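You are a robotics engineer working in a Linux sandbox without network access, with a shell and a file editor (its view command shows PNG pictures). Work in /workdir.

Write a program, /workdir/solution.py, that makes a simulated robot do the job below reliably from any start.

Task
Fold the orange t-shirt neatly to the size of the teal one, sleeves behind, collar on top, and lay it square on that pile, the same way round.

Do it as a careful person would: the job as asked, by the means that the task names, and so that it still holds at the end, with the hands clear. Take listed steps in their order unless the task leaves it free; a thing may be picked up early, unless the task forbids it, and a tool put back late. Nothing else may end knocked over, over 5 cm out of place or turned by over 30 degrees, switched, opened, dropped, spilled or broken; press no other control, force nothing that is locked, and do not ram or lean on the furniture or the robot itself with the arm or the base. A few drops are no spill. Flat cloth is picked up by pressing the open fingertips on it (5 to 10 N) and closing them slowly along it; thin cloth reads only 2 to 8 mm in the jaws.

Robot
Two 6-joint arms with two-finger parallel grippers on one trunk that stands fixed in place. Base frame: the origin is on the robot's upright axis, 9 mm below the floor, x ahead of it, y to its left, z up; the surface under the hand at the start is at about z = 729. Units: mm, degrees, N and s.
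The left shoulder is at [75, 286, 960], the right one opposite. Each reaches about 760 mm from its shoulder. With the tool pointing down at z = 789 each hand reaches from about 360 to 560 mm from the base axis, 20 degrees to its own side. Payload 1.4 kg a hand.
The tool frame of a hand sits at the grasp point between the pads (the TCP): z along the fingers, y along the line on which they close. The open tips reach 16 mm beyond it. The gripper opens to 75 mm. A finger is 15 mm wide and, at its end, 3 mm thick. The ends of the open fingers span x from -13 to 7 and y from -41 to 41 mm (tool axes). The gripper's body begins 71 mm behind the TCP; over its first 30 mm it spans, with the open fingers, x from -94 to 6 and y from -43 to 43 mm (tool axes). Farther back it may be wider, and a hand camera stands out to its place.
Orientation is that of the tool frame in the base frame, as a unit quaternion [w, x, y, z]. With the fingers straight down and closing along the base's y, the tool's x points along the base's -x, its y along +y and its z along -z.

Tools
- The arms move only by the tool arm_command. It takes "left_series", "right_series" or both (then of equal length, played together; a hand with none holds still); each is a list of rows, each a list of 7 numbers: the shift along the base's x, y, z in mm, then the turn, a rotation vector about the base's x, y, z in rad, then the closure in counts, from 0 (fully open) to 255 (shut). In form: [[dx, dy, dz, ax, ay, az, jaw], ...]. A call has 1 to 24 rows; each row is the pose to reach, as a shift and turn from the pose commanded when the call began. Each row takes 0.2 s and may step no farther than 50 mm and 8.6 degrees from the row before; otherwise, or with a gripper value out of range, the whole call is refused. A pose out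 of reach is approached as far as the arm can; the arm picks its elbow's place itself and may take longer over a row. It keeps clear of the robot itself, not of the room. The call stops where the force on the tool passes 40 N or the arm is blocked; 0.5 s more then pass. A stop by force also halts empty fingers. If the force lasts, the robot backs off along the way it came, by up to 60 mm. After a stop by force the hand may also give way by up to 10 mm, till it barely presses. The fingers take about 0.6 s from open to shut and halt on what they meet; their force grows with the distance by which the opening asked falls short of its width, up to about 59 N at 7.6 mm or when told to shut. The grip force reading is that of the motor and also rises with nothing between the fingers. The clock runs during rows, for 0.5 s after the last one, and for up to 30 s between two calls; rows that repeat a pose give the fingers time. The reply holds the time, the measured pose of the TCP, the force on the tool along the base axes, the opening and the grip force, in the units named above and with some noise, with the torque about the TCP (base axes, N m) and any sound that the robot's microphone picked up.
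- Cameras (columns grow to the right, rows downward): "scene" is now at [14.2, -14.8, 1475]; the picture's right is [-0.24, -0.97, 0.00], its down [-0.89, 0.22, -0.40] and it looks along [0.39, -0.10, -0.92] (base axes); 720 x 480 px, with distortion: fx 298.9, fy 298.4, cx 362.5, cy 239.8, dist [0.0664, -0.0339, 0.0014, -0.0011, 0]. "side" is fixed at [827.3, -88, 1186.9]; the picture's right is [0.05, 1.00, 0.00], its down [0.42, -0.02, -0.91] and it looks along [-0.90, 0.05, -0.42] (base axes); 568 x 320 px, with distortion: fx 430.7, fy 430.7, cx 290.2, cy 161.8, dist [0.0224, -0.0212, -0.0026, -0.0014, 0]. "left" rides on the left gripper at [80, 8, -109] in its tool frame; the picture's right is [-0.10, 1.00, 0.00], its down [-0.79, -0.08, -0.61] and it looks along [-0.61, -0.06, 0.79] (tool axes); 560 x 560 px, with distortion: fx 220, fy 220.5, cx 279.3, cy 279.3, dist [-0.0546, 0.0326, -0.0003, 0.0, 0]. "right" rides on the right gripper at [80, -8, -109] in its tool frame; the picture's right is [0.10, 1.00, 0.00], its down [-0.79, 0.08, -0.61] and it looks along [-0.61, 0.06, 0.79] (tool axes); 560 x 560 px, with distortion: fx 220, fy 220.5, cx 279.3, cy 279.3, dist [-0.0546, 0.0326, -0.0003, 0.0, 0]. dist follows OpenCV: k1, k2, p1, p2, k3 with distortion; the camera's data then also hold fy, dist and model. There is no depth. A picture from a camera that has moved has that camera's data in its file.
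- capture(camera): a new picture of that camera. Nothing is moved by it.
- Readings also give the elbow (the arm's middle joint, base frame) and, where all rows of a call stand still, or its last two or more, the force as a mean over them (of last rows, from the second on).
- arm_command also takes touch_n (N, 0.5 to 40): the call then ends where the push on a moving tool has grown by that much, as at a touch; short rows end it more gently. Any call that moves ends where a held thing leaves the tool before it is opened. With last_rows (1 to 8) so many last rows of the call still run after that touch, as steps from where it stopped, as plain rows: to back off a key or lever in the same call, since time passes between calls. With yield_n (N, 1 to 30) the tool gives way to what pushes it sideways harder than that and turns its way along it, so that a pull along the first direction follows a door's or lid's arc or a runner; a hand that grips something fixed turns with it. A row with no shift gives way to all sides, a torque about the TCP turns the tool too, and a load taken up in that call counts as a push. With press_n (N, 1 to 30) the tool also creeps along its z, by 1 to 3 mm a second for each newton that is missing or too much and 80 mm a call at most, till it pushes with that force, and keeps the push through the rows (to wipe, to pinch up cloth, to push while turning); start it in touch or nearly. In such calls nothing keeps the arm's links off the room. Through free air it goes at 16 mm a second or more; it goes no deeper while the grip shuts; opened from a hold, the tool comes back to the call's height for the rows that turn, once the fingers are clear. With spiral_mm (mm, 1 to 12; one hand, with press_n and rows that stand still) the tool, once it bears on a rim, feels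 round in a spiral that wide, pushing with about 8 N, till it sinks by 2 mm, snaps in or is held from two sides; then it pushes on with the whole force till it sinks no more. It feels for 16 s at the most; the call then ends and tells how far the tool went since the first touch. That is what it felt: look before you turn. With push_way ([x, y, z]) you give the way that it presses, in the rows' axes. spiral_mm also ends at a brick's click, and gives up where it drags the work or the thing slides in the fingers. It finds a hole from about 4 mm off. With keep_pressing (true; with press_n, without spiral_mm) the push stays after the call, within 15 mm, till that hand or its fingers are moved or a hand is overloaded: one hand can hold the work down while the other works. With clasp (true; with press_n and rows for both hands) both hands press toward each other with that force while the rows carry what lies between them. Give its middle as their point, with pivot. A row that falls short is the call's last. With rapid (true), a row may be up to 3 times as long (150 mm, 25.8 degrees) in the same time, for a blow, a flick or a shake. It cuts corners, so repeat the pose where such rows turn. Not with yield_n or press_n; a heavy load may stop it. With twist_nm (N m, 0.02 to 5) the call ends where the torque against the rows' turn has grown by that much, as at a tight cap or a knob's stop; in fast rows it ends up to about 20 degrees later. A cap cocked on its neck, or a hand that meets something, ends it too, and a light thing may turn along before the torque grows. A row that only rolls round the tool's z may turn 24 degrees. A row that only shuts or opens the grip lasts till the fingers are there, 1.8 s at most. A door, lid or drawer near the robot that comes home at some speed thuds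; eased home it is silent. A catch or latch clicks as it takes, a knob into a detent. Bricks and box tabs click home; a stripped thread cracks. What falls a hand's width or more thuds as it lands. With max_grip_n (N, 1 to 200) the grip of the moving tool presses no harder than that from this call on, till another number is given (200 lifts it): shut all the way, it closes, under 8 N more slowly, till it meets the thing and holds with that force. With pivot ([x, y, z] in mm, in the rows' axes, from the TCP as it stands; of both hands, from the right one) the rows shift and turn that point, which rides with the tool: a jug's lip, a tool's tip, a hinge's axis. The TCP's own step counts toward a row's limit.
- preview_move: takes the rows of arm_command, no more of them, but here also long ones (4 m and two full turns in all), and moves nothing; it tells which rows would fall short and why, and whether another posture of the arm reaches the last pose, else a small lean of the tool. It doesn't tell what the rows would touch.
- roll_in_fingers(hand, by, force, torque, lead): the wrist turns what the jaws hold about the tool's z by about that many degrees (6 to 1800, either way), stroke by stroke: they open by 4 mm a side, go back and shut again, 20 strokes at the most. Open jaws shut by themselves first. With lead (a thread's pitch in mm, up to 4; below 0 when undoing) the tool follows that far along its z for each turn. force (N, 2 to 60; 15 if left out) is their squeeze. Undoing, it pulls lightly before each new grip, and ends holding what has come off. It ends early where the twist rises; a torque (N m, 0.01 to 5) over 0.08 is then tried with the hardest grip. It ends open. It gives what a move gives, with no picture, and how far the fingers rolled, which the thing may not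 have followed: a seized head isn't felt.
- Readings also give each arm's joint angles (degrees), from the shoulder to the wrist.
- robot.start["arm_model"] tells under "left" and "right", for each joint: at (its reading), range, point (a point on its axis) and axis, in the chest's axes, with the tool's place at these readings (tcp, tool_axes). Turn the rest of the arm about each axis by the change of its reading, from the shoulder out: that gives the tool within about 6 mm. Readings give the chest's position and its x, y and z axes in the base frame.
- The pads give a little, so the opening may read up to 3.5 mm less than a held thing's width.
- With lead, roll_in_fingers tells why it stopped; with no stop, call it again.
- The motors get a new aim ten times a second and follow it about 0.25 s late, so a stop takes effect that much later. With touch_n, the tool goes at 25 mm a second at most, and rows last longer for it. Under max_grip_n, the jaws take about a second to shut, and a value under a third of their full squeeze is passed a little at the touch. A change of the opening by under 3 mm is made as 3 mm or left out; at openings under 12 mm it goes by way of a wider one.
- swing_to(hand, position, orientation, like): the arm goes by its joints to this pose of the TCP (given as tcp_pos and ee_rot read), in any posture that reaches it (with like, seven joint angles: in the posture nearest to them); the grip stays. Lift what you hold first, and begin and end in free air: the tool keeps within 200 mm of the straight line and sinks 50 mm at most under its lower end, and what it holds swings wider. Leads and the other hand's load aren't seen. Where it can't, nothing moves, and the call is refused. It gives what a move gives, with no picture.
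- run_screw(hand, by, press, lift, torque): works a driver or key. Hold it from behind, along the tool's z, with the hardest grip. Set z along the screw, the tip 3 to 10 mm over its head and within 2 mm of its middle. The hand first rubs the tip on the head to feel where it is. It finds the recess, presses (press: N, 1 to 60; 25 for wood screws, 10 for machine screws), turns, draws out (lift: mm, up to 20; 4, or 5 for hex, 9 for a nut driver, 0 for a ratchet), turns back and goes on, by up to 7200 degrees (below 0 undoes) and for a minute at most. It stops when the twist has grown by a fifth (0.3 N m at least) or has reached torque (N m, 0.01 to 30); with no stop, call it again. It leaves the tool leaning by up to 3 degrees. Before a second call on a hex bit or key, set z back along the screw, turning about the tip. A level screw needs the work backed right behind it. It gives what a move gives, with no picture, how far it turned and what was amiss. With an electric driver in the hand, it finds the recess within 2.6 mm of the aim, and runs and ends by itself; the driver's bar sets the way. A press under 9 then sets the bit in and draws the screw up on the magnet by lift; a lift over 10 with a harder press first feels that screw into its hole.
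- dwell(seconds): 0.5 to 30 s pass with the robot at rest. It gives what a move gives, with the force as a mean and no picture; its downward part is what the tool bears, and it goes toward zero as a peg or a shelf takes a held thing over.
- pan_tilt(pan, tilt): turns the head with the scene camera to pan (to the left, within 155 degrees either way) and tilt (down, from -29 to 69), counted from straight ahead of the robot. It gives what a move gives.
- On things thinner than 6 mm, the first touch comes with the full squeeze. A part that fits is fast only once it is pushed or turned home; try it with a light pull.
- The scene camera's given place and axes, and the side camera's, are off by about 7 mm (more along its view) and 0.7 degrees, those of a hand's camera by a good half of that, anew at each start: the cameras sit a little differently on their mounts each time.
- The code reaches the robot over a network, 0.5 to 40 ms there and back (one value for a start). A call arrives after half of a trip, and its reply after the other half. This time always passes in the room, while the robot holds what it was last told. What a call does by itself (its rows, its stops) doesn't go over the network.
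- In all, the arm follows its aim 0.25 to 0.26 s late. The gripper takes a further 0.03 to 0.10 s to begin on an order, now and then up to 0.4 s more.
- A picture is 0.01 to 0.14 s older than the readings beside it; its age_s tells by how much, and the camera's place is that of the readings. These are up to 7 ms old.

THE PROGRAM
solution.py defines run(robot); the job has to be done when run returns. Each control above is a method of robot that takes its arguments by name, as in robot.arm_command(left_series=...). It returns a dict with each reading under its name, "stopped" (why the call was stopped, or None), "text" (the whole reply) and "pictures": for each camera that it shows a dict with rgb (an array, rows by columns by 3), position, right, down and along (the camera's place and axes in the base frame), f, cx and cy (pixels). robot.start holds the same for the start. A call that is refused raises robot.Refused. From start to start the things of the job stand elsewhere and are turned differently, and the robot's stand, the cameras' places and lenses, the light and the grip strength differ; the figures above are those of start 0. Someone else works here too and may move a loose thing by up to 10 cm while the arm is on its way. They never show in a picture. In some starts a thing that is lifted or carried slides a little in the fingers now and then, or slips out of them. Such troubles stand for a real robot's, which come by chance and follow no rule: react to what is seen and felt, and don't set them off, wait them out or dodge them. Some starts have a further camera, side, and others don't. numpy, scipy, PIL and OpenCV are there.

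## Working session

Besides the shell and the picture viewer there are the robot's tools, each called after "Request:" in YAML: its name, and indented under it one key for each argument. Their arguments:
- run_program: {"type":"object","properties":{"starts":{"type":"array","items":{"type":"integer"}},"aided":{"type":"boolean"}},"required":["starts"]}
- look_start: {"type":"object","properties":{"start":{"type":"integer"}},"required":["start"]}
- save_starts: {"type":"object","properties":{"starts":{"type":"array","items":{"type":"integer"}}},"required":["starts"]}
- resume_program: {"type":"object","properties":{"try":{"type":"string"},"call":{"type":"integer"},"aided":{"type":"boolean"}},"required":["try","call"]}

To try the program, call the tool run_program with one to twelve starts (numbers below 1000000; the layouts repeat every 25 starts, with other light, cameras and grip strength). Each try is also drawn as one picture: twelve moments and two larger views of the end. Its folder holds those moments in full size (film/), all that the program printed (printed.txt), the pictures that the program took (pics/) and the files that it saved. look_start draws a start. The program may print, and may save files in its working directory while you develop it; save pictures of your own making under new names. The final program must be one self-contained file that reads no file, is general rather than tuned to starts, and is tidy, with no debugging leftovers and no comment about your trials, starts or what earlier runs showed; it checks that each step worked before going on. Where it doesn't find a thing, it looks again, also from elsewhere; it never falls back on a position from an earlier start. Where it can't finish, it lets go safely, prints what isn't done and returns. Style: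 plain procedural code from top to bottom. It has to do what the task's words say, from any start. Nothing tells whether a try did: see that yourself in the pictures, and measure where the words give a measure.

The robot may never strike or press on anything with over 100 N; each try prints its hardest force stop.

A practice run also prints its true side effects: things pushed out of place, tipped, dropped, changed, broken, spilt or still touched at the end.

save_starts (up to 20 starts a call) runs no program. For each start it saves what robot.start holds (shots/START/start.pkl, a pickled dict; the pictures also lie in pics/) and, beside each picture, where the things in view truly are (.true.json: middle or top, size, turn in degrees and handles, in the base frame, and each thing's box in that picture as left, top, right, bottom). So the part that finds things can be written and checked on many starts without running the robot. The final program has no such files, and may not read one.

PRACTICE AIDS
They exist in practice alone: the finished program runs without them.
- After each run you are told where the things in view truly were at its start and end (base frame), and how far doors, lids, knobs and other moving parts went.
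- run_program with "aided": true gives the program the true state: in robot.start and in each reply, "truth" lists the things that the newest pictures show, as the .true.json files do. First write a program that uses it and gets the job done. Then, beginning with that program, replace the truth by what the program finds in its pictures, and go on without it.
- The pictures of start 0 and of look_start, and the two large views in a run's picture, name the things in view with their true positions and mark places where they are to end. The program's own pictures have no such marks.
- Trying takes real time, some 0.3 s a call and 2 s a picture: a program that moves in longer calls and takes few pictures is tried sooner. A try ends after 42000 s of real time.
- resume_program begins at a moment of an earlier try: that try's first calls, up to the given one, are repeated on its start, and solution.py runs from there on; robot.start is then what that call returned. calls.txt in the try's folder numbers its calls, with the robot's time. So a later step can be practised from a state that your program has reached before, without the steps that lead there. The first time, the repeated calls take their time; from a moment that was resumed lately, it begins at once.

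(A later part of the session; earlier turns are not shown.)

```bash
cd /workdir/dev && ls && wc -l [a-f]_*.py && cat build.sh f2.sh && cat a_motion.py
```

```text
S.py
a_motion.py
b_vision.py
bak
build.sh
c_hands.py
common.py
d_steps.py
dbg.py
e_fold.py
edit.py
eye.py
f2.sh
f_run.py
fake.py
fake2.py
fake3.py
g1.py
g2.py
h1.py
hang_outlines.pkl
kin.py
l1.py
last.sh
lay.py
layouts.pkl
lg.sh
ly.py
mkres.py
ms.py
old
p1.py
p2.py
pa.py
pe.py
pl.py
pm.py
pv.py
quiet.py
raw.py
row.py
s1.py
seq.py
show.py
sm2.py
smoke.py
st.py
steps.py
sum.py
t1.py
t10.py
t11.py
t2.py
t3.py
t4.py
t5.py
t6.py
t7.py
t8.py
t9.py
to.sh
tr.py
tv.py
tv.sh
two.sh
v1.py
v10.py
v11.py
v12.py
v2.py
v3.py
v4.py
v5.py
v6.py
v7.py
v8.py
v9.py
ws.py
x_fling.py
x_full.py
x_guard.py
x_h4.py
x_head.py
x_job.py
x_k.py
x_p.py
x_p2.py
x_p3.py
x_res.py
x_survey.py
x_t.py
x_v.py
x_y.py
  232 a_motion.py
  280 b_vision.py
  252 c_hands.py
  267 d_steps.py
  308 e_fold.py
  338 f_run.py
 1677 total
#!/bin/bash
cd /workdir/dev; cat [a-f]_*.py "$@" dbg.py > ../solution.py; python3 -c "import sys; sys.path.insert(0,'/workdir'); sys.dont_write_bytecode=True; import solution"
#!/bin/bash
cd /workdir/dev; export OMP_NUM_THREADS=1; python3 fake2.py "$1[::2]" > /tmp/fa.txt 2>&1 & python3 fake2.py "$1[1::2]" > /tmp/fb.txt 2>&1; wait; if grep -q Traceback /tmp/fa.txt; then tail -8 /tmp/fa.txt; else cat /tmp/fa.txt /tmp/fb.txt | sed 's/, /,/g' | sort -n; fi
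"""Folds the orange t-shirt and lays it on the pile of folded shirts.

Lengths are in mm, angles in degrees, places in the robot's base frame.
"""
import itertools

import cv2
import numpy as np
from scipy import ndimage
from scipy.optimize import least_squares
from scipy.spatial.transform import Rotation

# ---------------------------------------------------------------- the robot

HANDS = ("left", "right")
SIDE = {"left": 1.0, "right": -1.0}
OTHER = {"left": "right", "right": "left"}
UP = np.array([0.0, 0.0, 1.0])
BASE = {"left": np.array([60.0, 300.0, 960.0]), "right": np.array([60.0, -300.0, 960.0])}
SHOULDER_OUT, UPPER_ARM, FOREARM, FOREARM_BEND = 20.0, 264.0, 252.3, 13.76
WRIST, TOOL, TOOL_OFFSET = 74.0, 166.3, 44.0
JOINT_LOW = np.array([-140.0, -85.0, 28.0, -86.0, -84.0, -115.0])
JOINT_HIGH = np.array([140.0, 115.0, 165.0, 86.0, 84.0, 115.0])
TIP = np.array([-3.0, 0.0, 13.0])  # middle of the fingertips, in tool axes
# The hand's bulk as balls (x, y, z in tool axes, radius): fingers, body, wrist, camera.
HAND_BALLS = np.array([[0, 0, -10, 14], [-15, 0, -45, 30], [-44, 0, -85, 52], [-44, 0, -125, 36],
                       [-44, 0, -170, 48], [80, 0, -109, 24], [30, 0, -100, 12]], float)
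ARM_BALLS = np.array([[-140], [-70], [0], [70], [130], [190], [252]], float)  # their distances from the elbow
# Round each ball of hand and arm, the room that the other arm's balls must keep out of.
GUARD_RADII = np.array([28, 44, 62, 52, 84, 24, 12, 62, 80, 76, 72, 64, 58, 64], float)
SHELF_MIDDLE = np.array([0.0, 0.0, 828.0])  # the shelf that carries the arms
SHELF_HALF = np.array([161.0, 431.0, 32.0])
SHELF_GUARD = np.array([40, 54, 76, 62, 76, 48, 30], float)  # how far each ball of the hand must stay from it


# ---------------------------------------------------------------- geometry

def unit(v):
    return v / (np.linalg.norm(v, axis=-1, keepdims=True) + 1e-12)


def wrap(angle):
    return (angle + 180.0) % 360.0 - 180.0


def heading(v):
    return np.degrees(np.arctan2(v[..., 1], v[..., 0]))


def way(angle):
    return np.stack([np.cos(np.radians(angle)), np.sin(np.radians(angle))], -1)


def at(xy, z):
    return np.array([xy[0], xy[1], z], float)


def over(value, limit=0.0):
    return np.maximum(0.0, value - limit)


def placed(points, pose):
    """Points (to the left, ahead) of a frame (x, y, heading), as places on the table."""
    points, pose = np.asarray(points, float), np.asarray(pose, float)
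    return (pose[..., :2] + points[..., :1] * way(pose[..., 2] + 90)
            + points[..., 1:2] * way(pose[..., 2]))


def local(places, pose):
    """The reverse of placed."""
    return (places - pose[:2]) @ np.stack([way(pose[2] + 90), way(pose[2])], -1)


def angle_between(rots, others):
    """The turn from each orientation of one stack to each of another."""
    trace = rots.reshape(-1, 9) @ others.reshape(-1, 9).T
    return np.degrees(np.arccos(np.clip((trace - 1) / 2, -1, 1)))


def turned(axis, angle):
    return Rotation.from_rotvec(np.multiply.outer(angle, axis), degrees=True).as_matrix()


def tool_rot(yaw, lean=0.0, bank=0.0):
    """Fingers down, the back of the hand facing yaw; the tips lean that way, and bank to its left."""
    yaw, lean, bank = np.broadcast_arrays(yaw, lean, bank)
    angles = np.stack([yaw, 180.0 - lean, -bank], -1).reshape(-1, 3)
    return Rotation.from_euler("ZYX", angles, degrees=True).as_matrix().reshape(yaw.shape + (3, 3))


def joints_for(hand, pos, rot):
    """Joint angles for a stack of tool poses; beyond reach the elbow angle leaves its range."""
    x, z = rot[..., 0], rot[..., 2]
    wrist = pos - TOOL * z - TOOL_OFFSET * x - BASE[hand]
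    yaw = np.arctan2(wrist[..., 1], wrist[..., 0])
    out = np.stack([np.cos(yaw), np.sin(yaw), 0 * yaw], -1)
    pitch = np.arctan2((z * out).sum(-1), z[..., 2]) % (2 * np.pi)
    bank = np.arcsin(np.clip((z * np.cross(UP, out)).sum(-1), -1, 1))
    r = np.hypot(wrist[..., 0], wrist[..., 1]) - SHOULDER_OUT - WRIST * np.sin(pitch)
    h = wrist[..., 2] - WRIST * np.cos(pitch)
    c = (r * r + h * h - UPPER_ARM ** 2 - FOREARM ** 2) / (2 * UPPER_ARM * FOREARM)
    bend = np.arccos(np.clip(c, -1, 1)) - over(c, 1)
    shoulder = np.arctan2(r, h) - np.arctan2(FOREARM * np.sin(bend), UPPER_ARM + FOREARM * np.cos(bend))
    elbow = bend + np.radians(FOREARM_BEND)
    x0 = np.cos(pitch)[..., None] * out - np.sin(pitch)[..., None] * UP
    roll = np.arctan2((np.cross(x0, x) * z).sum(-1), (x0 * x).sum(-1))
    return np.degrees(np.stack([yaw, shoulder, elbow, pitch - shoulder - elbow, bank, roll], -1))


def pose_for(hand, joints):
    """The tool pose at these joint angles."""
    yaw, shoulder, elbow, flex, bank, roll = np.radians(joints)
    out = np.array([np.cos(yaw), np.sin(yaw), 0])
    pitch = shoulder + elbow + flex
    slopes = np.array([shoulder, shoulder + elbow - np.radians(FOREARM_BEND), pitch, pitch + np.pi / 2])
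    upper, fore, link, x0 = np.outer(np.sin(slopes), out) + np.outer(np.cos(slopes), UP)
    wrist = BASE[hand] + SHOULDER_OUT * out + UPPER_ARM * upper + FOREARM * fore + WRIST * link
    z = np.cos(bank) * link + np.sin(bank) * np.cross(UP, out)
    x = np.cos(roll) * x0 + np.sin(roll) * np.cross(z, x0)
    return wrist + TOOL * z + TOOL_OFFSET * x, np.stack([x, np.cross(z, x), z], -1)


def joint_room(hand, pos, rot):
    """How far the tightest joint is from its end."""
    joints = joints_for(hand, pos, rot)
    return np.minimum(joints - JOINT_LOW, JOINT_HIGH - joints).min(-1)


def ball_places(pos, rot):
    return pos[..., None, :] + np.einsum("...ij,kj->...ki", rot, HAND_BALLS[:, :3])


def arm_balls(hand, pos, rot):
    """The places of the balls that stand for the hand and the arm."""
    yaw, shoulder, elbow = np.moveaxis(np.radians(joints_for(hand, pos, rot)[..., :3, None, None]), -3, 0)
    out = np.cos(yaw) * [1, 0, 0] + np.sin(yaw) * [0, 1, 0]
    upper, fore = (np.sin(slope) * out + np.cos(slope) * UP
                   for slope in (shoulder, shoulder + elbow - np.radians(FOREARM_BEND)))
    arm = BASE[hand] + SHOULDER_OUT * out + (UPPER_ARM - over(-ARM_BALLS)) * upper + over(ARM_BALLS) * fore
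    return np.concatenate([ball_places(pos, rot), arm], -2)


def room_between(balls, others):
    """The clearance between two arms, or between those of two stacks."""
    squares = ((balls ** 2).sum(-1)[..., None] + (others ** 2).sum(-1)[..., None, :]
               - 2 * balls @ np.swapaxes(others, -1, -2))
    return (np.sqrt(over(squares)) - GUARD_RADII[:, None] - GUARD_RADII).min((-2, -1))


# ---------------------------------------------------------------- moving the arms
# A stance is (place of the TCP, orientation, opening). job["aim"] holds each hand's commanded one.

def measured(job, hand):
    w, x, y, z = job["reply"][hand + "_ee_rot"]
    return np.array(job["reply"][hand + "_tcp_pos"], float), Rotation.from_quat([x, y, z, w]).as_matrix()


def tip_of(stance):
    return stance[0] + stance[1] @ TIP


def stance_at(tip, rot, gap):
    return tip - rot @ TIP, rot, gap


def rows_needed(start, goal, step, turn):
    share = max(np.linalg.norm(goal[0] - start[0]) / step, angle_between(start[1], goal[1]).item() / turn)
    return max(1, int(np.ceil(share)))


def line(start, goal, rows):
    """Evenly spaced stances that lead from one stance to another."""
    turn = Rotation.from_matrix(goal[1] @ start[1].T).as_rotvec()
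    return [(start[0] + (goal[0] - start[0]) * s, Rotation.from_rotvec(turn * s).as_matrix() @ start[1], goal[2])
            for s in np.arange(1, rows + 1) / rows]


def play(job, paths):
    """Takes the hands through equally long lists of stances. False if the robot stopped on the way."""
    rows = {hand: [job["aim"][hand]] for hand in paths}
    for goals in zip(*paths.values()):
        count = max(rows_needed(rows[hand][-1], goal, 125, 22) for hand, goal in zip(paths, goals))
        for hand, goal in zip(paths, goals):
            rows[hand] += line(rows[hand][-1], goal, count)
    series = {}
    for hand, (first, *rest) in rows.items():
        series[hand + "_series"] = [
            np.r_[pos - first[0], Rotation.from_matrix(rot @ first[1].T).as_rotvec(),
                  np.clip(255 * (1 - gap / 75), 0, 255)].tolist() for pos, rot, gap in rest[:24]]
    reply = job["reply"] = job["robot"].arm_command(**series, rapid=True)
    job["aim"].update({hand: path[:25][-1] for hand, path in rows.items()})
    miss = max(np.linalg.norm(measured(job, hand)[0] - job["aim"][hand][0]) for hand in rows)
    if reply["stopped"] or ("out of reach" in reply["text"] and miss > 40):
        job["aim"].update({hand: (*measured(job, hand), job["aim"][hand][2]) for hand in rows})
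        job["adrift"].update(rows)
        return False
    rest = {hand: path[25:] for hand, path in rows.items() if len(path) > 25}
    return not rest or play(job, rest)


def set_gap(job, hands, gap):
    return play(job, {hand: [(*job["aim"][hand][:2], gap)] for hand in hands})


def travel(job, goals):
    """Moves through free air, by the joints, to a stance for each hand."""
    starts = {hand: joints_for(hand, *job["aim"][hand][:2]) for hand in HANDS}
    changes = {hand: joints_for(hand, *goals.get(hand, job["aim"][hand])[:2]) - starts[hand] for hand in HANDS}
    count = 1 + int(max(np.linalg.norm(change / [12, 12, 12, 18, 18, 20]) for change in changes.values()))
    shares = np.arange(1, count + 1)[:, None] / count
    # An arm may swing round, and roll its wrist, early or late on the way.
    timings = [shares + shares * (1 - shares) * [swing, 0, 0, 0, 0, roll]
               for swing, roll in itertools.product((0, 1, -1), repeat=2)]
    paths = {hand: [[pose_for(hand, starts[hand] + share * changes[hand]) for share in timing] for timing in timings]
             for hand in HANDS}
    left, right = (np.array([arm_balls(hand, *map(np.array, zip(*path))) for path in paths[hand]]) for hand in HANDS)
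    cost = (over(30, room_between(left[:, None], right)) ** 2).sum(-1)
    picks = dict(zip(HANDS, np.unravel_index(cost.argmin(), cost.shape)))
    return play(job, {hand: [(*pose, goals[hand][2]) for pose in paths[hand][picks[hand]]] for hand in goals})


def park(job):
    """Takes the open hands out of the scene camera's view of the table."""
    goals = {hand: (*pose_for(hand, [SIDE[hand] * 62, 0, 100, 70, 0, 0]), job["aim"][hand][2])
             for hand in HANDS if job["aim"][hand][2] > 0}
    if not travel(job, goals):
        travel(job, goals)
    for hand in sorted(job["adrift"] & set(goals)):
        x, y, z, w = Rotation.from_matrix(goals[hand][1]).as_quat().tolist()
        job["reply"] = job["robot"].swing_to(hand=hand, position=goals[hand][0].tolist(), orientation=[w, x, y, z])
        job["aim"][hand] = goals[hand]
        job["adrift"].remove(hand)
```

```bash
cd /workdir/dev && cat f_run.py
```

```text
# ---------------------------------------------------------------- moving the pile
# Where it is in the way or hard to get at, the pile is slid aside for a while. job["home"] is where it belongs.

SLIDE_LAG = 15.0  # by which it trails the hand's command


def pose_miss(pose, goal):
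    return np.r_[local(pose[:2], goal), wrap(pose[2] - goal[2])]


def shifted(pose, point):
    return np.r_[placed(point, pose), pose[2]]


def overhang_of(job, pose):
    """How far a folded shirt at this pose comes into the last centimetre of the table, or beyond it."""
    return over(outside_box(placed(FOLDED_SHAPE, pose), job["table"], TABLE_SIZE).max() + 10)


def plan_pile_slide(job, goal):
    """The cost of sliding the uncovered pile to a pose, the hand and the point that it presses, and the poses on the way."""
    pile, shift = job["pile"], goal[:2] - job["pile"][:2]
    beyond = goal + at(unit(shift) * min(SLIDE_LAG, np.linalg.norm(shift)), 0)
    poses = np.array([between(pile, beyond, share) for share in np.linspace(0, 1, 7)])
    leading = 30 * unit(local(goal[:2], pile))
    return cheapest((pressing_rots(job, hand, mark, poses)[0] + np.linalg.norm(mark - leading), {hand: mark}, poses)
                    for hand in HANDS for mark in (leading, 2 * leading, (0, 70), (0, -70)))


def slide_pile(job, goal, tolerance):
    for _ in range(3):
        cost, marks, poses = plan_pile_slide(job, goal)
        if np.all(abs(pose_miss(job["pile"], goal)) < tolerance) or cost > 2 * OUT_OF_REACH:
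            return
        print("PLAN pile", job["pile"], goal, int(cost), marks)
        slide(job, marks, poses, -3, 1.5)
        job["pile"], job["plans"] = goal, None
        job["pile"] = see_pile(job)[0]


def make_room(job):
    """Slides the pile away from where both hands work, if it leaves them too little room."""
    crowding = choose_collar_lay(job, HANDS)[0]
    if crowding < 345:
        return
    if shut_hands(job):
        let_go(job, shut_hands(job))
    outline, _ = see_shirt(job)
    pile, goals = job["pile"], {}
    for angle in range(0, 360, 15):
        for distance in range(40, 321, 40):
            goal = pile + at(distance * way(angle), 0)
            reach = min(np.linalg.norm(goal[:2] - BASE[hand][:2]) for hand in HANDS)
            if overhang_of(job, goal) > 0 or outside_box(outline, goal, PILE_SIZE).min() < 0 or goal[0] < 250 or reach > 640:
                break
            if reach > 280:
                goals[angle] = goal, 150 + 0.3 * distance + over(reach, 550)
    farthest_off = sorted(goals.values(), key=lambda entry: -np.linalg.norm(entry[0][:2] - job["table"][:2]))[:6]
    choices = [(choose_collar_lay(dict(job, pile=goal, plans=None), HANDS)[0] + effort, goal) for goal, effort in farthest_off]
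    slide_pile(job, cheapest([(crowding, pile)] + choices)[1], (45, 45, 25))


def resting_pose(job):
    """Where the pile is left: at home, but a little farther out if the shirt on it would brush the shelf."""
    corners = placed(every([-1, 1], [-1, 1]) * PILE_SIZE / 2, job["home"])
    return job["home"] + [np.clip(SHELF_HALF[0] - corners[:, 0].min(), 0, 30), 0, 0]


def plan_push(job, pile):
    """The cost, the hand, its places and its orientation for pushing the pile from this pose to where it is left.

    The open fingers push one edge with their flat side, or lean until their sloping side stands upright.
    """
    goal, choices = resting_pose(job), []
    need = local(goal[:2], pile)
    run = abs(need).max()
    normal, turn = np.sign(need) * (abs(need) == run), np.clip(wrap(goal[2] - pile[2]), -0.12 * run, 0.12 * run)
    depth = abs(normal) @ PILE_SIZE / 2
    edge = np.clip(depth * (normal - need / run) + 2 * turn * normal[::-1] * [-1, 1], -45, 45) - (depth + 4) * normal
    start, end = placed(edge, pile), placed(edge, np.r_[goal[:2], pile[2] + turn])
    inward = pile[2] + heading(normal[::-1])
    off_course = abs(wrap(GRIP_YAWS - inward - turn))
    awry = 6 * np.minimum(off_course + abs(GRIP_LEANS - 35), 180 - off_course + abs(GRIP_LEANS + 5))
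    for hand, short in itertools.product(HANDS, (0, 10, 20, 30)):
        places = np.r_[[start - 30 * way(inward)], np.linspace(start, end - min(short, run / 2) * way(inward), 4)]
        cost = awry + np.max([strain(job, hand, above(job, place, 14), GRIP_ROTS) for place in places], 0) / 2
        choices.append((cost.min() + 3 * short, hand, places, GRIP_ROTS[cost.argmin()]))
    return cheapest(choices)


def push_home(job):
    """Pushes the pile, with the shirt on it, back to where it belongs."""
    for _ in range(4):
        if at_home(job, 38):
            return
        cost, hand, places, rot = plan_push(job, job["pile"])
        print("PLAN push", job["pile"], pose_miss(job["pile"], job["home"]), int(cost), hand)
        if cost > 2 * OUT_OF_REACH:
            return
        clear = places[-1] + places[0] - places[1]
        route = [(places[0], 55)] + [(place, 14 + sag_of(hand, place)) for place in (*places, clear)] + [(clear, 55)]
        if hover(job, {hand: (places[0], rot)}, 75):
            done = carry(job, {hand: [(above(job, *point), rot) for point in route]}, [40, 12, 10, 10, 10, 10, 15, 25])
            job["pile"] = job["pile"] + at((places[-1] if done else tip_of(job["aim"][hand])[:2]) - places[1], 0)
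        let_go(job, [hand], 75)
        job["pile"] = find_covered_pile(job, look(job))


def at_home(job, tolerance=48):
    miss = pose_miss(job["pile"], job["home"])
    return np.linalg.norm(miss[:2]) < tolerance and abs(miss[2]) < 28


# ---------------------------------------------------------------- stacking
# The folded shirt keeps its shape when it is drawn by one side, near the fold, along the line from its middle.

FOLDED_SIZE = np.array([187.0, 217.0])
BESIDE_PILE = np.array([228.0, 150.0])  # where it starts, on the pile's left (side 1) or, mirrored, on its right
DRAW_GRIP = np.array([-75.0, -54.0])
DRAW_ROUTE = [(0.03, 50), (0.14, 92), (0.3, 112), (0.45, 124), (0.58, 130), (0.7, 130), (0.82, 120), (0.91, 100),
              (1, 66)]  # share of the way, height
STRETCH = np.array([9.0, 6.0])  # how far the cloth spreads out beyond the pinch once it is let go
TUG_ROUTE = [(0.15, 80), (0.7, 86), (1, 66)]
ON_PILE = PILE_HEIGHT + 10
FOLDED_MARK = (0, -25)  # where the folded shirt is pressed to slide it
PATS = [(-45, -80), (-15, -80), (15, -80), (45, -80)]


def measure_folded(job, collar, height):
    """The pose and size of the folded shirt whose collar points about this way, and how far anything sticks out."""
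    outline, picture = see_shirt(job, height)
    edge = outline[~behind_shelf(picture, outline, job["table_z"] + height)][::3]
    shape = (FOLDED_SHAPE - FOLDED_SHAPE.min(0)) / np.ptp(FOLDED_SHAPE, axis=0) - 0.5
    doubt = 12 if 3 * len(edge) > 0.9 * len(outline) else 1.5

    def misses(guess):
        return np.r_[distance_to(local(edge, guess), shape * guess[3:]), 20 * over(abs(guess[2] - collar), 35),
                     (guess[3:] - FOLDED_SIZE) / doubt]

    fits = [least_squares(misses, np.r_[outline.mean(0), collar + turn, FOLDED_SIZE], loss="soft_l1", f_scale=3, max_nfev=40)
            for turn in (-25, 0, 25)]
    best = min(fits, key=lambda fit: fit.cost).x
    return best[:3], best[3:], outside_box(outline, best, best[3:]).max()


def measure_on_pile(job):
    """The same for the shirt that lies on the pile. Also notes where the pile is now."""
    job["pile"] = find_covered_pile(job, look(job))
    folded, size, jut = measure_folded(job, job["pile"][2], ON_PILE)
    print("PLAN top %.0f %.0f %.0f" % (*size, jut), job["pile"], pose_miss(folded, job["pile"]))
    return folded, size, jut


def slide_folded(job, start, goal):
    """Slides the folded shirt round the pile toward the goal, as far as one hand can. Gives its heading."""
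    poses = np.array([between(start, goal, share) for share in np.linspace(0, 1, 13)])
    first, last = (local(pose[:2], job["pile"])[::-1] for pose in (start, goal))
    radii = np.linspace(np.linalg.norm(first), np.linalg.norm(last), len(poses))
    points = radii[:, None] * way(np.linspace(heading(first), heading(last), len(poses)))[:, ::-1]
    outward = points - np.clip(points, -PILE_SIZE / 2, PILE_SIZE / 2)
    points += over(130, np.linalg.norm(outward, axis=-1, keepdims=True)) * unit(outward)
    poses[1:, :2] = placed(points[1:], job["pile"])
    _, hand, count = cheapest((pressing_rots(job, hand, FOLDED_MARK, poses[:count])[0] - 12 * count, hand, count)
                              for hand in HANDS for count in (13, 9, 5))
    slide(job, {hand: FOLDED_MARK}, poses[:count])
    return poses[count - 1, 2]


def draw_grip(job, hand, point, folded):
    """The cost and the orientation of a pinch at this point of the folded shirt's side, the outer finger lower."""
    side, start, end = -np.sign(point[0]), placed(point, folded), placed(point, job["pile"])
    cost = 3 * pressing_cost(job, hand, start) + abs(wrap(2 * (GRIP_YAWS - folded[2] + side * 15))) / 2
    for share, height in DRAW_ROUTE[-3::2]:
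        cost += strain(job, hand, above(job, start + share * (end - start), height), GRIP_ROTS) / 2
    return (cost.min() + 3 * over(260, end[0]),
            turned(at(way(folded[2] - side * 15), 0), side * 10) @ GRIP_ROTS[cost.argmin()])


def plan_draw(job):
    """Where the pile best stands for the folded shirt to be drawn onto it, and by which hand and from which side."""
    home, choices = resting_pose(job), []
    roomy_side = np.sign(local(job["table"][:2], home)[0])
    for shift in range(-200, 241, 40):
        berth = shifted(home, (0, shift))
        effort = shift and 40 + 0.2 * abs(shift) + plan_push(job, berth)[0] + 8 * overhang_of(job, berth)
        for hand, side in itertools.product(HANDS, (1, -1)):
            start = shifted(berth, BESIDE_PILE * [side, 1])
            cost = (draw_grip(dict(job, pile=berth), hand, DRAW_GRIP * [side, 1], start)[0] + 8 * overhang_of(job, start)
                    + min(pressing_cost(job, slider, placed(FOLDED_MARK, start)).min() for slider in HANDS) / 2)
            choices.append((cost + effort + 300 * (side != roomy_side), berth, hand, side))
    return cheapest(choices)[1:]


def draw_onto_pile(job, folded, size, hand, side, profile):
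    """Pinches the shirt's side through all layers and draws it square onto the pile. False if the pinch missed."""
    pile, point, misses = job["pile"], np.array([side * (18 - size[0] / 2), DRAW_GRIP[1]]), job["misses"]
    place, rot = placed(point, folded), draw_grip(job, hand, point, folded)[1]
    if not pinch(job, {hand: (place, rot)}, 60 if misses else 56):
        return False
    if job["reply"][hand + "_grip_width"] < 5.5 and misses < 2:
        job["misses"] = misses + 1
        let_go(job, [hand], 56)
        return False
    start, rots = local(place, pile), {hand: turned(UP, pile[2] - folded[2]) @ rot}
    end = point + STRETCH * [side, 1] * (profile is DRAW_ROUTE)
    points = [start + share * (end - start) for share, _ in profile]
    route = [(*step, height + sag_of(hand, placed(step, pile))) for step, (_, height) in zip(points, profile)]
    if follow(job, pile, {hand: route}, rots, [9] * len(route)):
        short = end - local(tip_of(measured(job, hand))[:2], pile)
        print("PLAN short", short)
        follow(job, pile, {hand: [(*(end + short * over(1 - 6 / np.linalg.norm(short))), ON_PILE)]}, rots, [9])
    let_go(job, [hand], 50)
    return True


def pat_down(job):
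    """Presses the fold flat with the open fingertips, where a hand can get at it."""
    pile = job["pile"]
    askew = abs(wrap(2 * (GRIP_YAWS - pile[2]))) / 2
    choices = []
    for hand in HANDS:
        places = [place for place in placed(PATS, pile) if (pressing_cost(job, hand, place) + askew).min() < 60 and place[0] > 215]
        cost = sum(pressing_cost(job, hand, place) - 200 for place in places) + 4 * askew
        choices.append((cost.min(), hand, places, GRIP_ROTS[cost.argmin()]))
    _, hand, places, rot = cheapest(choices)
    if places:
        if hover(job, {hand: (places[0], rot)}, 75):
            carry(job, {hand: [(above(job, place, height), rot) for place in places for height in (100, 60, 40, 40, 100)]},
                  [40, 20, 8, 8, 25] * len(places))
        let_go(job, [hand], 75)


def square_up(job, hand, side):
    """Draws the shirt on if it fell short on the pile, and pats it down."""
    for _ in range(2):
        folded, size, _ = measure_on_pile(job)
        short = local(folded[:2], job["pile"]) @ unit(BESIDE_PILE * [side, 1])
        if short < 11 or outside_box(placed(DRAW_GRIP * [side, 1], folded), job["pile"], PILE_SIZE) > -15:
            break
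        draw_onto_pile(job, folded, size, hand, side, TUG_ROUTE)
    pat_down(job)


def lay_on_pile(job, collar):
    """Brings the folded shirt beside the pile and from there on top of it. False if it isn't neat enough for that."""
    berth, hand, side = plan_draw(job)
    berthed = False
    for attempt in range(10):
        folded, size, jut = measure_folded(job, collar, 12)
        if np.any(abs(size - PILE_SIZE) > 32) or jut > 20:
            print("PLAN packet %.0f %.0f %.0f" % (*size, jut), folded)
            break
        in_the_way = any(outside_box(placed(FOLDED_SHAPE, folded), between(job["pile"], berth, share), PILE_SIZE).min() < 20
                         for share in (0.3, 0.6, 1))
        if not berthed and (attempt > 2 or not in_the_way):
            slide_pile(job, berth, (20, 20, 10))
            berthed = True
        start = shifted(job["pile"] if berthed else berth, BESIDE_PILE * [side, 1])
        print("PLAN packet %.0f %.0f %.0f" % (*size, jut), folded, pose_miss(folded, start), hand, side)
        if not berthed or (np.any(abs(pose_miss(folded, start)) > [25, 25, 5]) and attempt < 5):
            collar = slide_folded(job, folded, start)
        elif draw_onto_pile(job, folded, size, hand, side, DRAW_ROUTE):
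            square_up(job, hand, side)
            return True
    return False


def lies_neatly(job):
    """Whether the shirt lies square on the pile, the size of the others, with nothing sticking out."""
    folded, size, jut = measure_on_pile(job)
    miss, excess = abs(pose_miss(folded, job["pile"])), size - PILE_SIZE
    return (max(*(miss[:2] + abs(excess) / 2), *abs(excess)) < 24 and miss[2] < 8
            and max(jut, *(miss[:2] + excess / 2)) < 15)


def take_off_pile(job):
    """Puts the shirt, which lies badly on the pile, back on the table."""
    for _ in range(4):
        if not shut_hands(job):
            draw_nearer(job, see_shirt(job, ON_PILE)[0])


# ---------------------------------------------------------------- the job

PATIENCE = 300.0  # seconds after which no new attempt is begun


def fold_and_stack(job):
    """One attempt, from the shirt as it lies. Gives what is still not done, or None."""
    hold = take_by_hem(job)
    collar_lay = hold and lay_collar(job, *hold)
    side_lay = collar_lay and fold_first_side(job, hold[0], *collar_lay)
    if not side_lay:
        return "the t-shirt is not folded"
    collar = fold_second_side(job, *side_lay)
    if collar is None:
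        return "the t-shirt's sides are not folded"
    collar = fold_in_half(job, collar)
    if collar is None:
        return "the t-shirt is not folded in half"
    if not lay_on_pile(job, collar):
        make_room(job)
        return "the t-shirt is not on the pile"
    if lies_neatly(job) or job["reply"]["clock"] > PATIENCE:
        push_home(job)
        if lies_neatly(job):
            return None
    if job["reply"]["clock"] < PATIENCE:
        take_off_pile(job)
        make_room(job)
    return "the t-shirt does not lie neatly on the pile"


def run(robot):
    job = {"robot": robot, "reply": robot.start, "adrift": set(), "camera_fix": np.zeros(6), "head": None,
           "table_z": 729.0, "pile": None, "down": None, "keepers": [], "plans": None, "misses": 0}
    job["aim"] = {hand: (*measured(job, hand), 75) for hand in HANDS}
    try:
        park(job)
        survey(job)
        make_room(job)
        undone = fold_and_stack(job)
        while undone and job["reply"]["clock"] < PATIENCE:
            undone = fold_and_stack(job)
        if shut_hands(job):
            let_go(job, shut_hands(job))
        if undone and not at_home(job) and depth_in(see_shirt(job)[0], job["pile"][:2]) < -100:
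            slide_pile(job, job["home"], (20, 20, 10))
        if not at_home(job):
            print("Not done: the pile is not back in its place.")
    except (LookupError, robot.Refused) as trouble:
        undone = f"the t-shirt is not on the pile ({trouble})"
        if shut_hands(job):
            set_down(job)
            let_go(job, HANDS)
    print(f"Not done: {undone}." if undone else "The t-shirt lies folded on the pile.")
```

```bash
cd /workdir/dev && cat c_hands.py
```

```text
# ---------------------------------------------------------------- handling cloth
# A route is a list of points (u, v, height over the table) for a fingertip, in the frame of a pose.

def every(*values):
    """All combinations of the values, one to a row."""
    return np.stack(np.meshgrid(*values), -1).reshape(-1, len(values)).astype(float)


WRIST_ANGLES = every(np.arange(-49, 106, 7), np.arange(-36, 37, 12), np.arange(-110, 111, 10))
WRIST_TURNS = tool_rot(0, WRIST_ANGLES[:, 0], WRIST_ANGLES[:, 1]) @ turned(UP, WRIST_ANGLES[:, 2])
GRIP_YAWS, GRIP_LEANS = every(np.arange(-180, 180, 5), np.arange(-35, 46, 5)).T
GRIP_ROTS = tool_rot(GRIP_YAWS, GRIP_LEANS)
CLEARANCE = 22.0  # between the arms
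OUT_OF_REACH = 260.0  # grips that cost more are not tried
LAY_POSES = every(np.arange(180, 761, 20), np.arange(-420, 421, 20), np.arange(-180, 180, 5))


def above(job, place, height):
    return at(place, job["table_z"] + height)


def height_of(job, hand):
    return tip_of(job["aim"][hand])[2] - job["table_z"]


def strain(job, hand, tip, rots):
    """A penalty for orientations that bring a joint near its end or the hand near shelf, table or pile."""
    pos = tip - rots @ TIP
    balls, radii = ball_places(pos, rots), HAND_BALLS[:, 3]
    shelf = np.linalg.norm(over(abs(balls - SHELF_MIDDLE), SHELF_HALF), axis=-1) - SHELF_GUARD
    ground = job["table_z"] + PILE_HEIGHT * (outside_box(balls[..., :2], job["pile"], PILE_SIZE) < radii)
    height = (balls[..., 2] - radii - ground)[..., 2:]
    return 40 * over(4, joint_room(hand, pos, rots)) + 20 * over(-shelf.min(-1)) + 20 * over(4, height.min(-1))


def orientations(job, hand, tip, wished, other, care=10):
    """The orientations that a hand can take at a place, and their costs beside the other hand's stance."""
    options = np.concatenate([turned(UP, heading(tip - BASE[hand])) @ WRIST_TURNS, wished[None]])
    cost = strain(job, hand, tip, options) + angle_between(options, wished)[:, 0]
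    room = room_between(arm_balls(hand, tip - options @ TIP, options), arm_balls(OTHER[hand], *other[:2]))
    return options, cost + care * (over(-room) + 0.3 * over(CLEARANCE, room))


def reachable_path(job, hand, wishes, other_path, care):
    """Stances that follow the wished fingertip places exactly and their orientations as well as the arm can."""
    rots, cost, layers = job["aim"][hand][1][None], np.zeros(1), []
    rolls = np.unwrap([wrap(heading(wished[:, 1]) - 90 - heading(tip - BASE[hand])) for tip, wished, _ in wishes], period=360)
    for (tip, wished, _), excess, other in zip(wishes, rolls - np.clip(rolls, -135, 135), other_path):
        options, own = orientations(job, hand, tip, turned(UP, -excess) @ wished, other, care)
        near = np.argsort(own + 20 * over(angle_between(options, rots[cost.argmin()])[:, 0], 45))[:350]
        step = angle_between(options[near], rots)
        total = cost + 0.08 * step ** 2 + 5 * over(step, 20) + 1000 * over(step, 45)
        rots, cost = options[near], total.min(1) + own[near]
        layers.append((rots, total.argmin(1)))
    choice, path = cost.argmin(), []
    for (tip, _, gap), (rots, before) in zip(wishes[::-1], layers[::-1]):
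        path.insert(0, stance_at(tip, rots[choice], gap))
        choice = before[choice]
    return path


def carry(job, waypoints, steps):
    """Takes the fingertips through waypoints (place, wished orientation), each leg at its step per row."""
    wishes = {hand: [(tip_of(job["aim"][hand]), *job["aim"][hand][1:])] for hand in waypoints}
    for leg, step in enumerate(steps):
        goals = {hand: (*points[leg], job["aim"][hand][2]) for hand, points in waypoints.items()}
        count = max(rows_needed(wishes[hand][-1], goals[hand], step, 12) for hand in goals)
        for hand in goals:
            wishes[hand] += line(wishes[hand][-1], goals[hand], count)
    paths = {hand: [stance_at(*wish) for wish in path[1:]] for hand, path in wishes.items()}
    for hand, care in list(zip(2 * list(wishes), (1, 10, 10)))[2 - len(wishes):]:
        other_path = paths.get(OTHER[hand], itertools.repeat(job["aim"][OTHER[hand]]))
        paths[hand] = reachable_path(job, hand, wishes[hand][1:], other_path, care)
    return play(job, paths)


def shut_hands(job):
    return [hand for hand in HANDS if job["aim"][hand][2] == 0]


def holds(job, hand):
    return job["aim"][hand][2] == 0 and job["reply"][hand + "_grip_width"] > 0.6


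def follow(job, pose, routes, rots, steps):
    """Carries the cloth along routes. False if a hand lost it or was stopped."""
    waypoints = {hand: [(above(job, place, max(point[2], ground_at(job, place) + 12)), rots[hand])
                        for place, point in zip(placed(route, pose), route)] for hand, route in routes.items()}
    return carry(job, waypoints, steps) and all(holds(job, hand) for hand in routes)


def give_of(hand, place):
    """How the soft arm gives at this place, outward and up, under a push of about 7 N."""
    outward = place - BASE[hand][:2]
    distance = np.linalg.norm(outward)
    return at(np.interp(distance, [300, 480, 600, 660], [3, 8, 23, 29]) * unit(outward), 19 * (distance / 450) ** 2)


def sag_of(hand, place):
    """How much lower than usual the soft arm hangs at this place."""
    return 0.06 * over(np.linalg.norm(place - BASE[hand][:2]), 450)


def pressing_cost(job, hand, place):
    """For each of GRIP_ROTS, a penalty for coming down at this place and pressing there."""
    tip = above(job, place, ground_at(job, place))
    return (strain(job, hand, tip, GRIP_ROTS) + strain(job, hand, tip + 50 * UP, GRIP_ROTS) + 0.02 * GRIP_LEANS ** 2
            + 40 * over(1, joint_room(hand, tip - give_of(hand, place) - GRIP_ROTS @ TIP, GRIP_ROTS)))


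def choose_grips(job, spots, weight):
    """For each hand's (place, heading to close along): the cost and the grips (place, orientation)."""
    options = {hand: (np.zeros(1), None, arm_balls(hand, *job["aim"][hand][:2])[None]) for hand in HANDS}
    for hand, (place, axis) in spots.items():
        tip = above(job, place, ground_at(job, place))
        cost = (pressing_cost(job, hand, place) + weight * abs(wrap(2 * (GRIP_YAWS + 90 - axis))) / 2
                + 0.1 * abs(wrap(GRIP_YAWS + SIDE[hand] * 50)))
        best = np.argsort(cost)[:250]
        options[hand] = cost[best], GRIP_ROTS[best], arm_balls(hand, tip - GRIP_ROTS[best] @ TIP, GRIP_ROTS[best])
    left, right = options.values()
    total = left[0][:, None] + right[0] + 10 * over(CLEARANCE, room_between(left[2][:, None], right[2]))
    if len(spots) == 2:
        total += 4 * over(spots["right"][0][1] - spots["left"][0][1], 70)
    picks = dict(zip(HANDS, np.unravel_index(total.argmin(), total.shape)))
    return total.min(), {hand: (spots[hand][0], options[hand][1][picks[hand]]) for hand in spots}


def grips_for(job, spots, weight):
    """Gives one or two spots to the hands that suit them best, in the spots' order. None if out of reach."""
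    cost, grips = cheapest(choose_grips(job, dict(zip(hands, spots)), weight)
                           for hands in itertools.permutations(HANDS, len(spots)))
    return grips if cost < OUT_OF_REACH else None


def crossing_cost(left, right, room=190):
    """A penalty for places of the two hands at which one comes near or across the other's arm."""
    cost = 0
    for hand, own, other in (("left", left, right), ("right", right, left)):
        arm = unit(own - BASE[hand][:2])
        apart = other - own
        aside = SIDE[hand] * (arm[..., 1] * apart[..., 0] - arm[..., 0] * apart[..., 1])
        cost = cost + 3 * over(room, np.where((arm * apart).sum(-1) > 0, np.linalg.norm(apart, axis=-1), aside))
    return cost


def reach_cost(hand, places, height=None):
    """A penalty for places where a hand can hardly hold cloth at this height, or (no height) pinch it."""
    far = 590 if height is None else np.interp(height, [0, 100, 240, 430, 560], [670, 720, 745, 725, 660])
    distance = np.linalg.norm(places - BASE[hand][:2], axis=-1)
    near = 275 if height is None else np.interp(height, [100, 400], [245, 210])
    return (0.3 * over(distance, far - 60) + 2 * over(distance, far) + 6 * over(distance, far + 30)
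            + 3 * over(near, places[..., 0]) + 2 * over(near, distance))


def free_room(job, places):
    """How far places are from the table's edge and from the pile."""
    return np.minimum(-outside_box(places, job["table"], TABLE_SIZE), outside_box(places, job["pile"], PILE_SIZE))


def ground_cost(job, footprint, poses=LAY_POSES):
    """For each pose, a penalty for points (u, v) of the cloth that come near the pile or the table's edge."""
    cost = 0
    for point in footprint:
        places = placed(point, poses)
        overhang = outside_box(places, job["table"], TABLE_SIZE)
        cost = (cost + over(40, outside_box(places, job["pile"], PILE_SIZE)) ** 2
                + 0.3 * over(30 + overhang) ** 2 + over(overhang) ** 2)
    return np.sqrt(cost)


def route_cost(routes, room=180):
    """For each of LAY_POSES, a penalty for routes that the hands can hardly follow; no height means a pinch."""
    cost = 0
    for points in zip(*routes.values()):
        places = {hand: placed(point, LAY_POSES) for hand, point in zip(routes, points)}
        cost = cost + sum(reach_cost(hand, places[hand], *point[2:]) for hand, point in zip(routes, points))
        if len(places) == 2:
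            cost += crossing_cost(places["left"], places["right"], room)
    return cost


def side_by_side(hands, span, profile):
    """Routes of two hands, the first on the left, along a profile of (v, height)."""
    return {hand: [(side * span / 2, *point) for point in profile] for hand, side in zip(hands, (1, -1))}


def cheapest(choices):
    return min(choices, key=lambda choice: choice[0])


def ground_at(job, place):
    return PILE_HEIGHT if outside_box(place, job["pile"], PILE_SIZE) < 10 else 0.0


def firm_ground(job, place):
    """Whether a hand can press here, clear of the edges of the table and the pile."""
    return outside_box(place, job["table"], TABLE_SIZE) < -15 and not -20 < outside_box(place, job["pile"], PILE_SIZE) < 24


def hover(job, grips, gap):
    """Brings the hands over their grips, opened by gap. False if the robot stopped on the way."""
    goals = {hand: stance_at(above(job, place, 135), rot, gap) for hand, (place, rot) in grips.items()}
    for hand, (place, rot) in grips.items():
        tip, other = tip_of(goals[hand]), goals.get(OTHER[hand], job["aim"][OTHER[hand]])
        options, cost = orientations(job, hand, tip, rot, other)
        goals[hand] = stance_at(tip, options[cost.argmin()], gap)
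    return travel(job, goals)


def bite(job):
    """How far inside an edge to pinch: farther after each miss."""
    return 13.0 + 2 * min(job["misses"], 3)


def pinch(job, grips, gap=46):
    """Presses the open fingertips on the cloth and shuts them. True if every hand holds it.

    After a miss the fingers open wider, press harder and rock to one side or the other.
    """
    gap, force = gap + 4 * min(job["misses"], 3), 1 + 0.15 * min(job["misses"], 3)
    rock = turned([1, 0, 0], (0, 6, -6)[job["misses"] % 3])
    if not hover(job, grips, gap):
        park(job)
        return False
    waypoints, pressed = {}, {}
    for hand, (place, rot) in grips.items():
        ground = above(job, place, ground_at(job, place))
        waypoints[hand] = [(ground + height * UP, rot) for height in (50, 24)]
        pressed[hand] = [stance_at(ground + height * UP - push * force * give_of(hand, place), rot @ rock, gap)
                         for height, push in ((16, 0), (9, 0), (3, 0), (3, 0.5), (3, 1))]
    if carry(job, waypoints, [45, 26]):
        play(job, pressed)
        if not job["reply"]["stopped"] and set_gap(job, grips, 0) and all(holds(job, hand) for hand in grips):
            job["misses"] = 0
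            return True
    job["misses"] += 1
    let_go(job, grips)
    return False


def let_go(job, hands, gap=40):
    """Opens the hands, draws them up out of the cloth and parks both arms."""
    set_gap(job, hands, gap)
    waypoints = {}
    for hand in hands:
        tip, rot = tip_of(job["aim"][hand]), job["aim"][hand][1]
        clear = tip + 60 * unit(UP - rot[:, 2])
        waypoints[hand] = [(clear, rot), (np.maximum(clear, [290, -np.inf, job["table_z"] + 170]), rot)]
    carry(job, waypoints, [25, 60])
    park(job)
```

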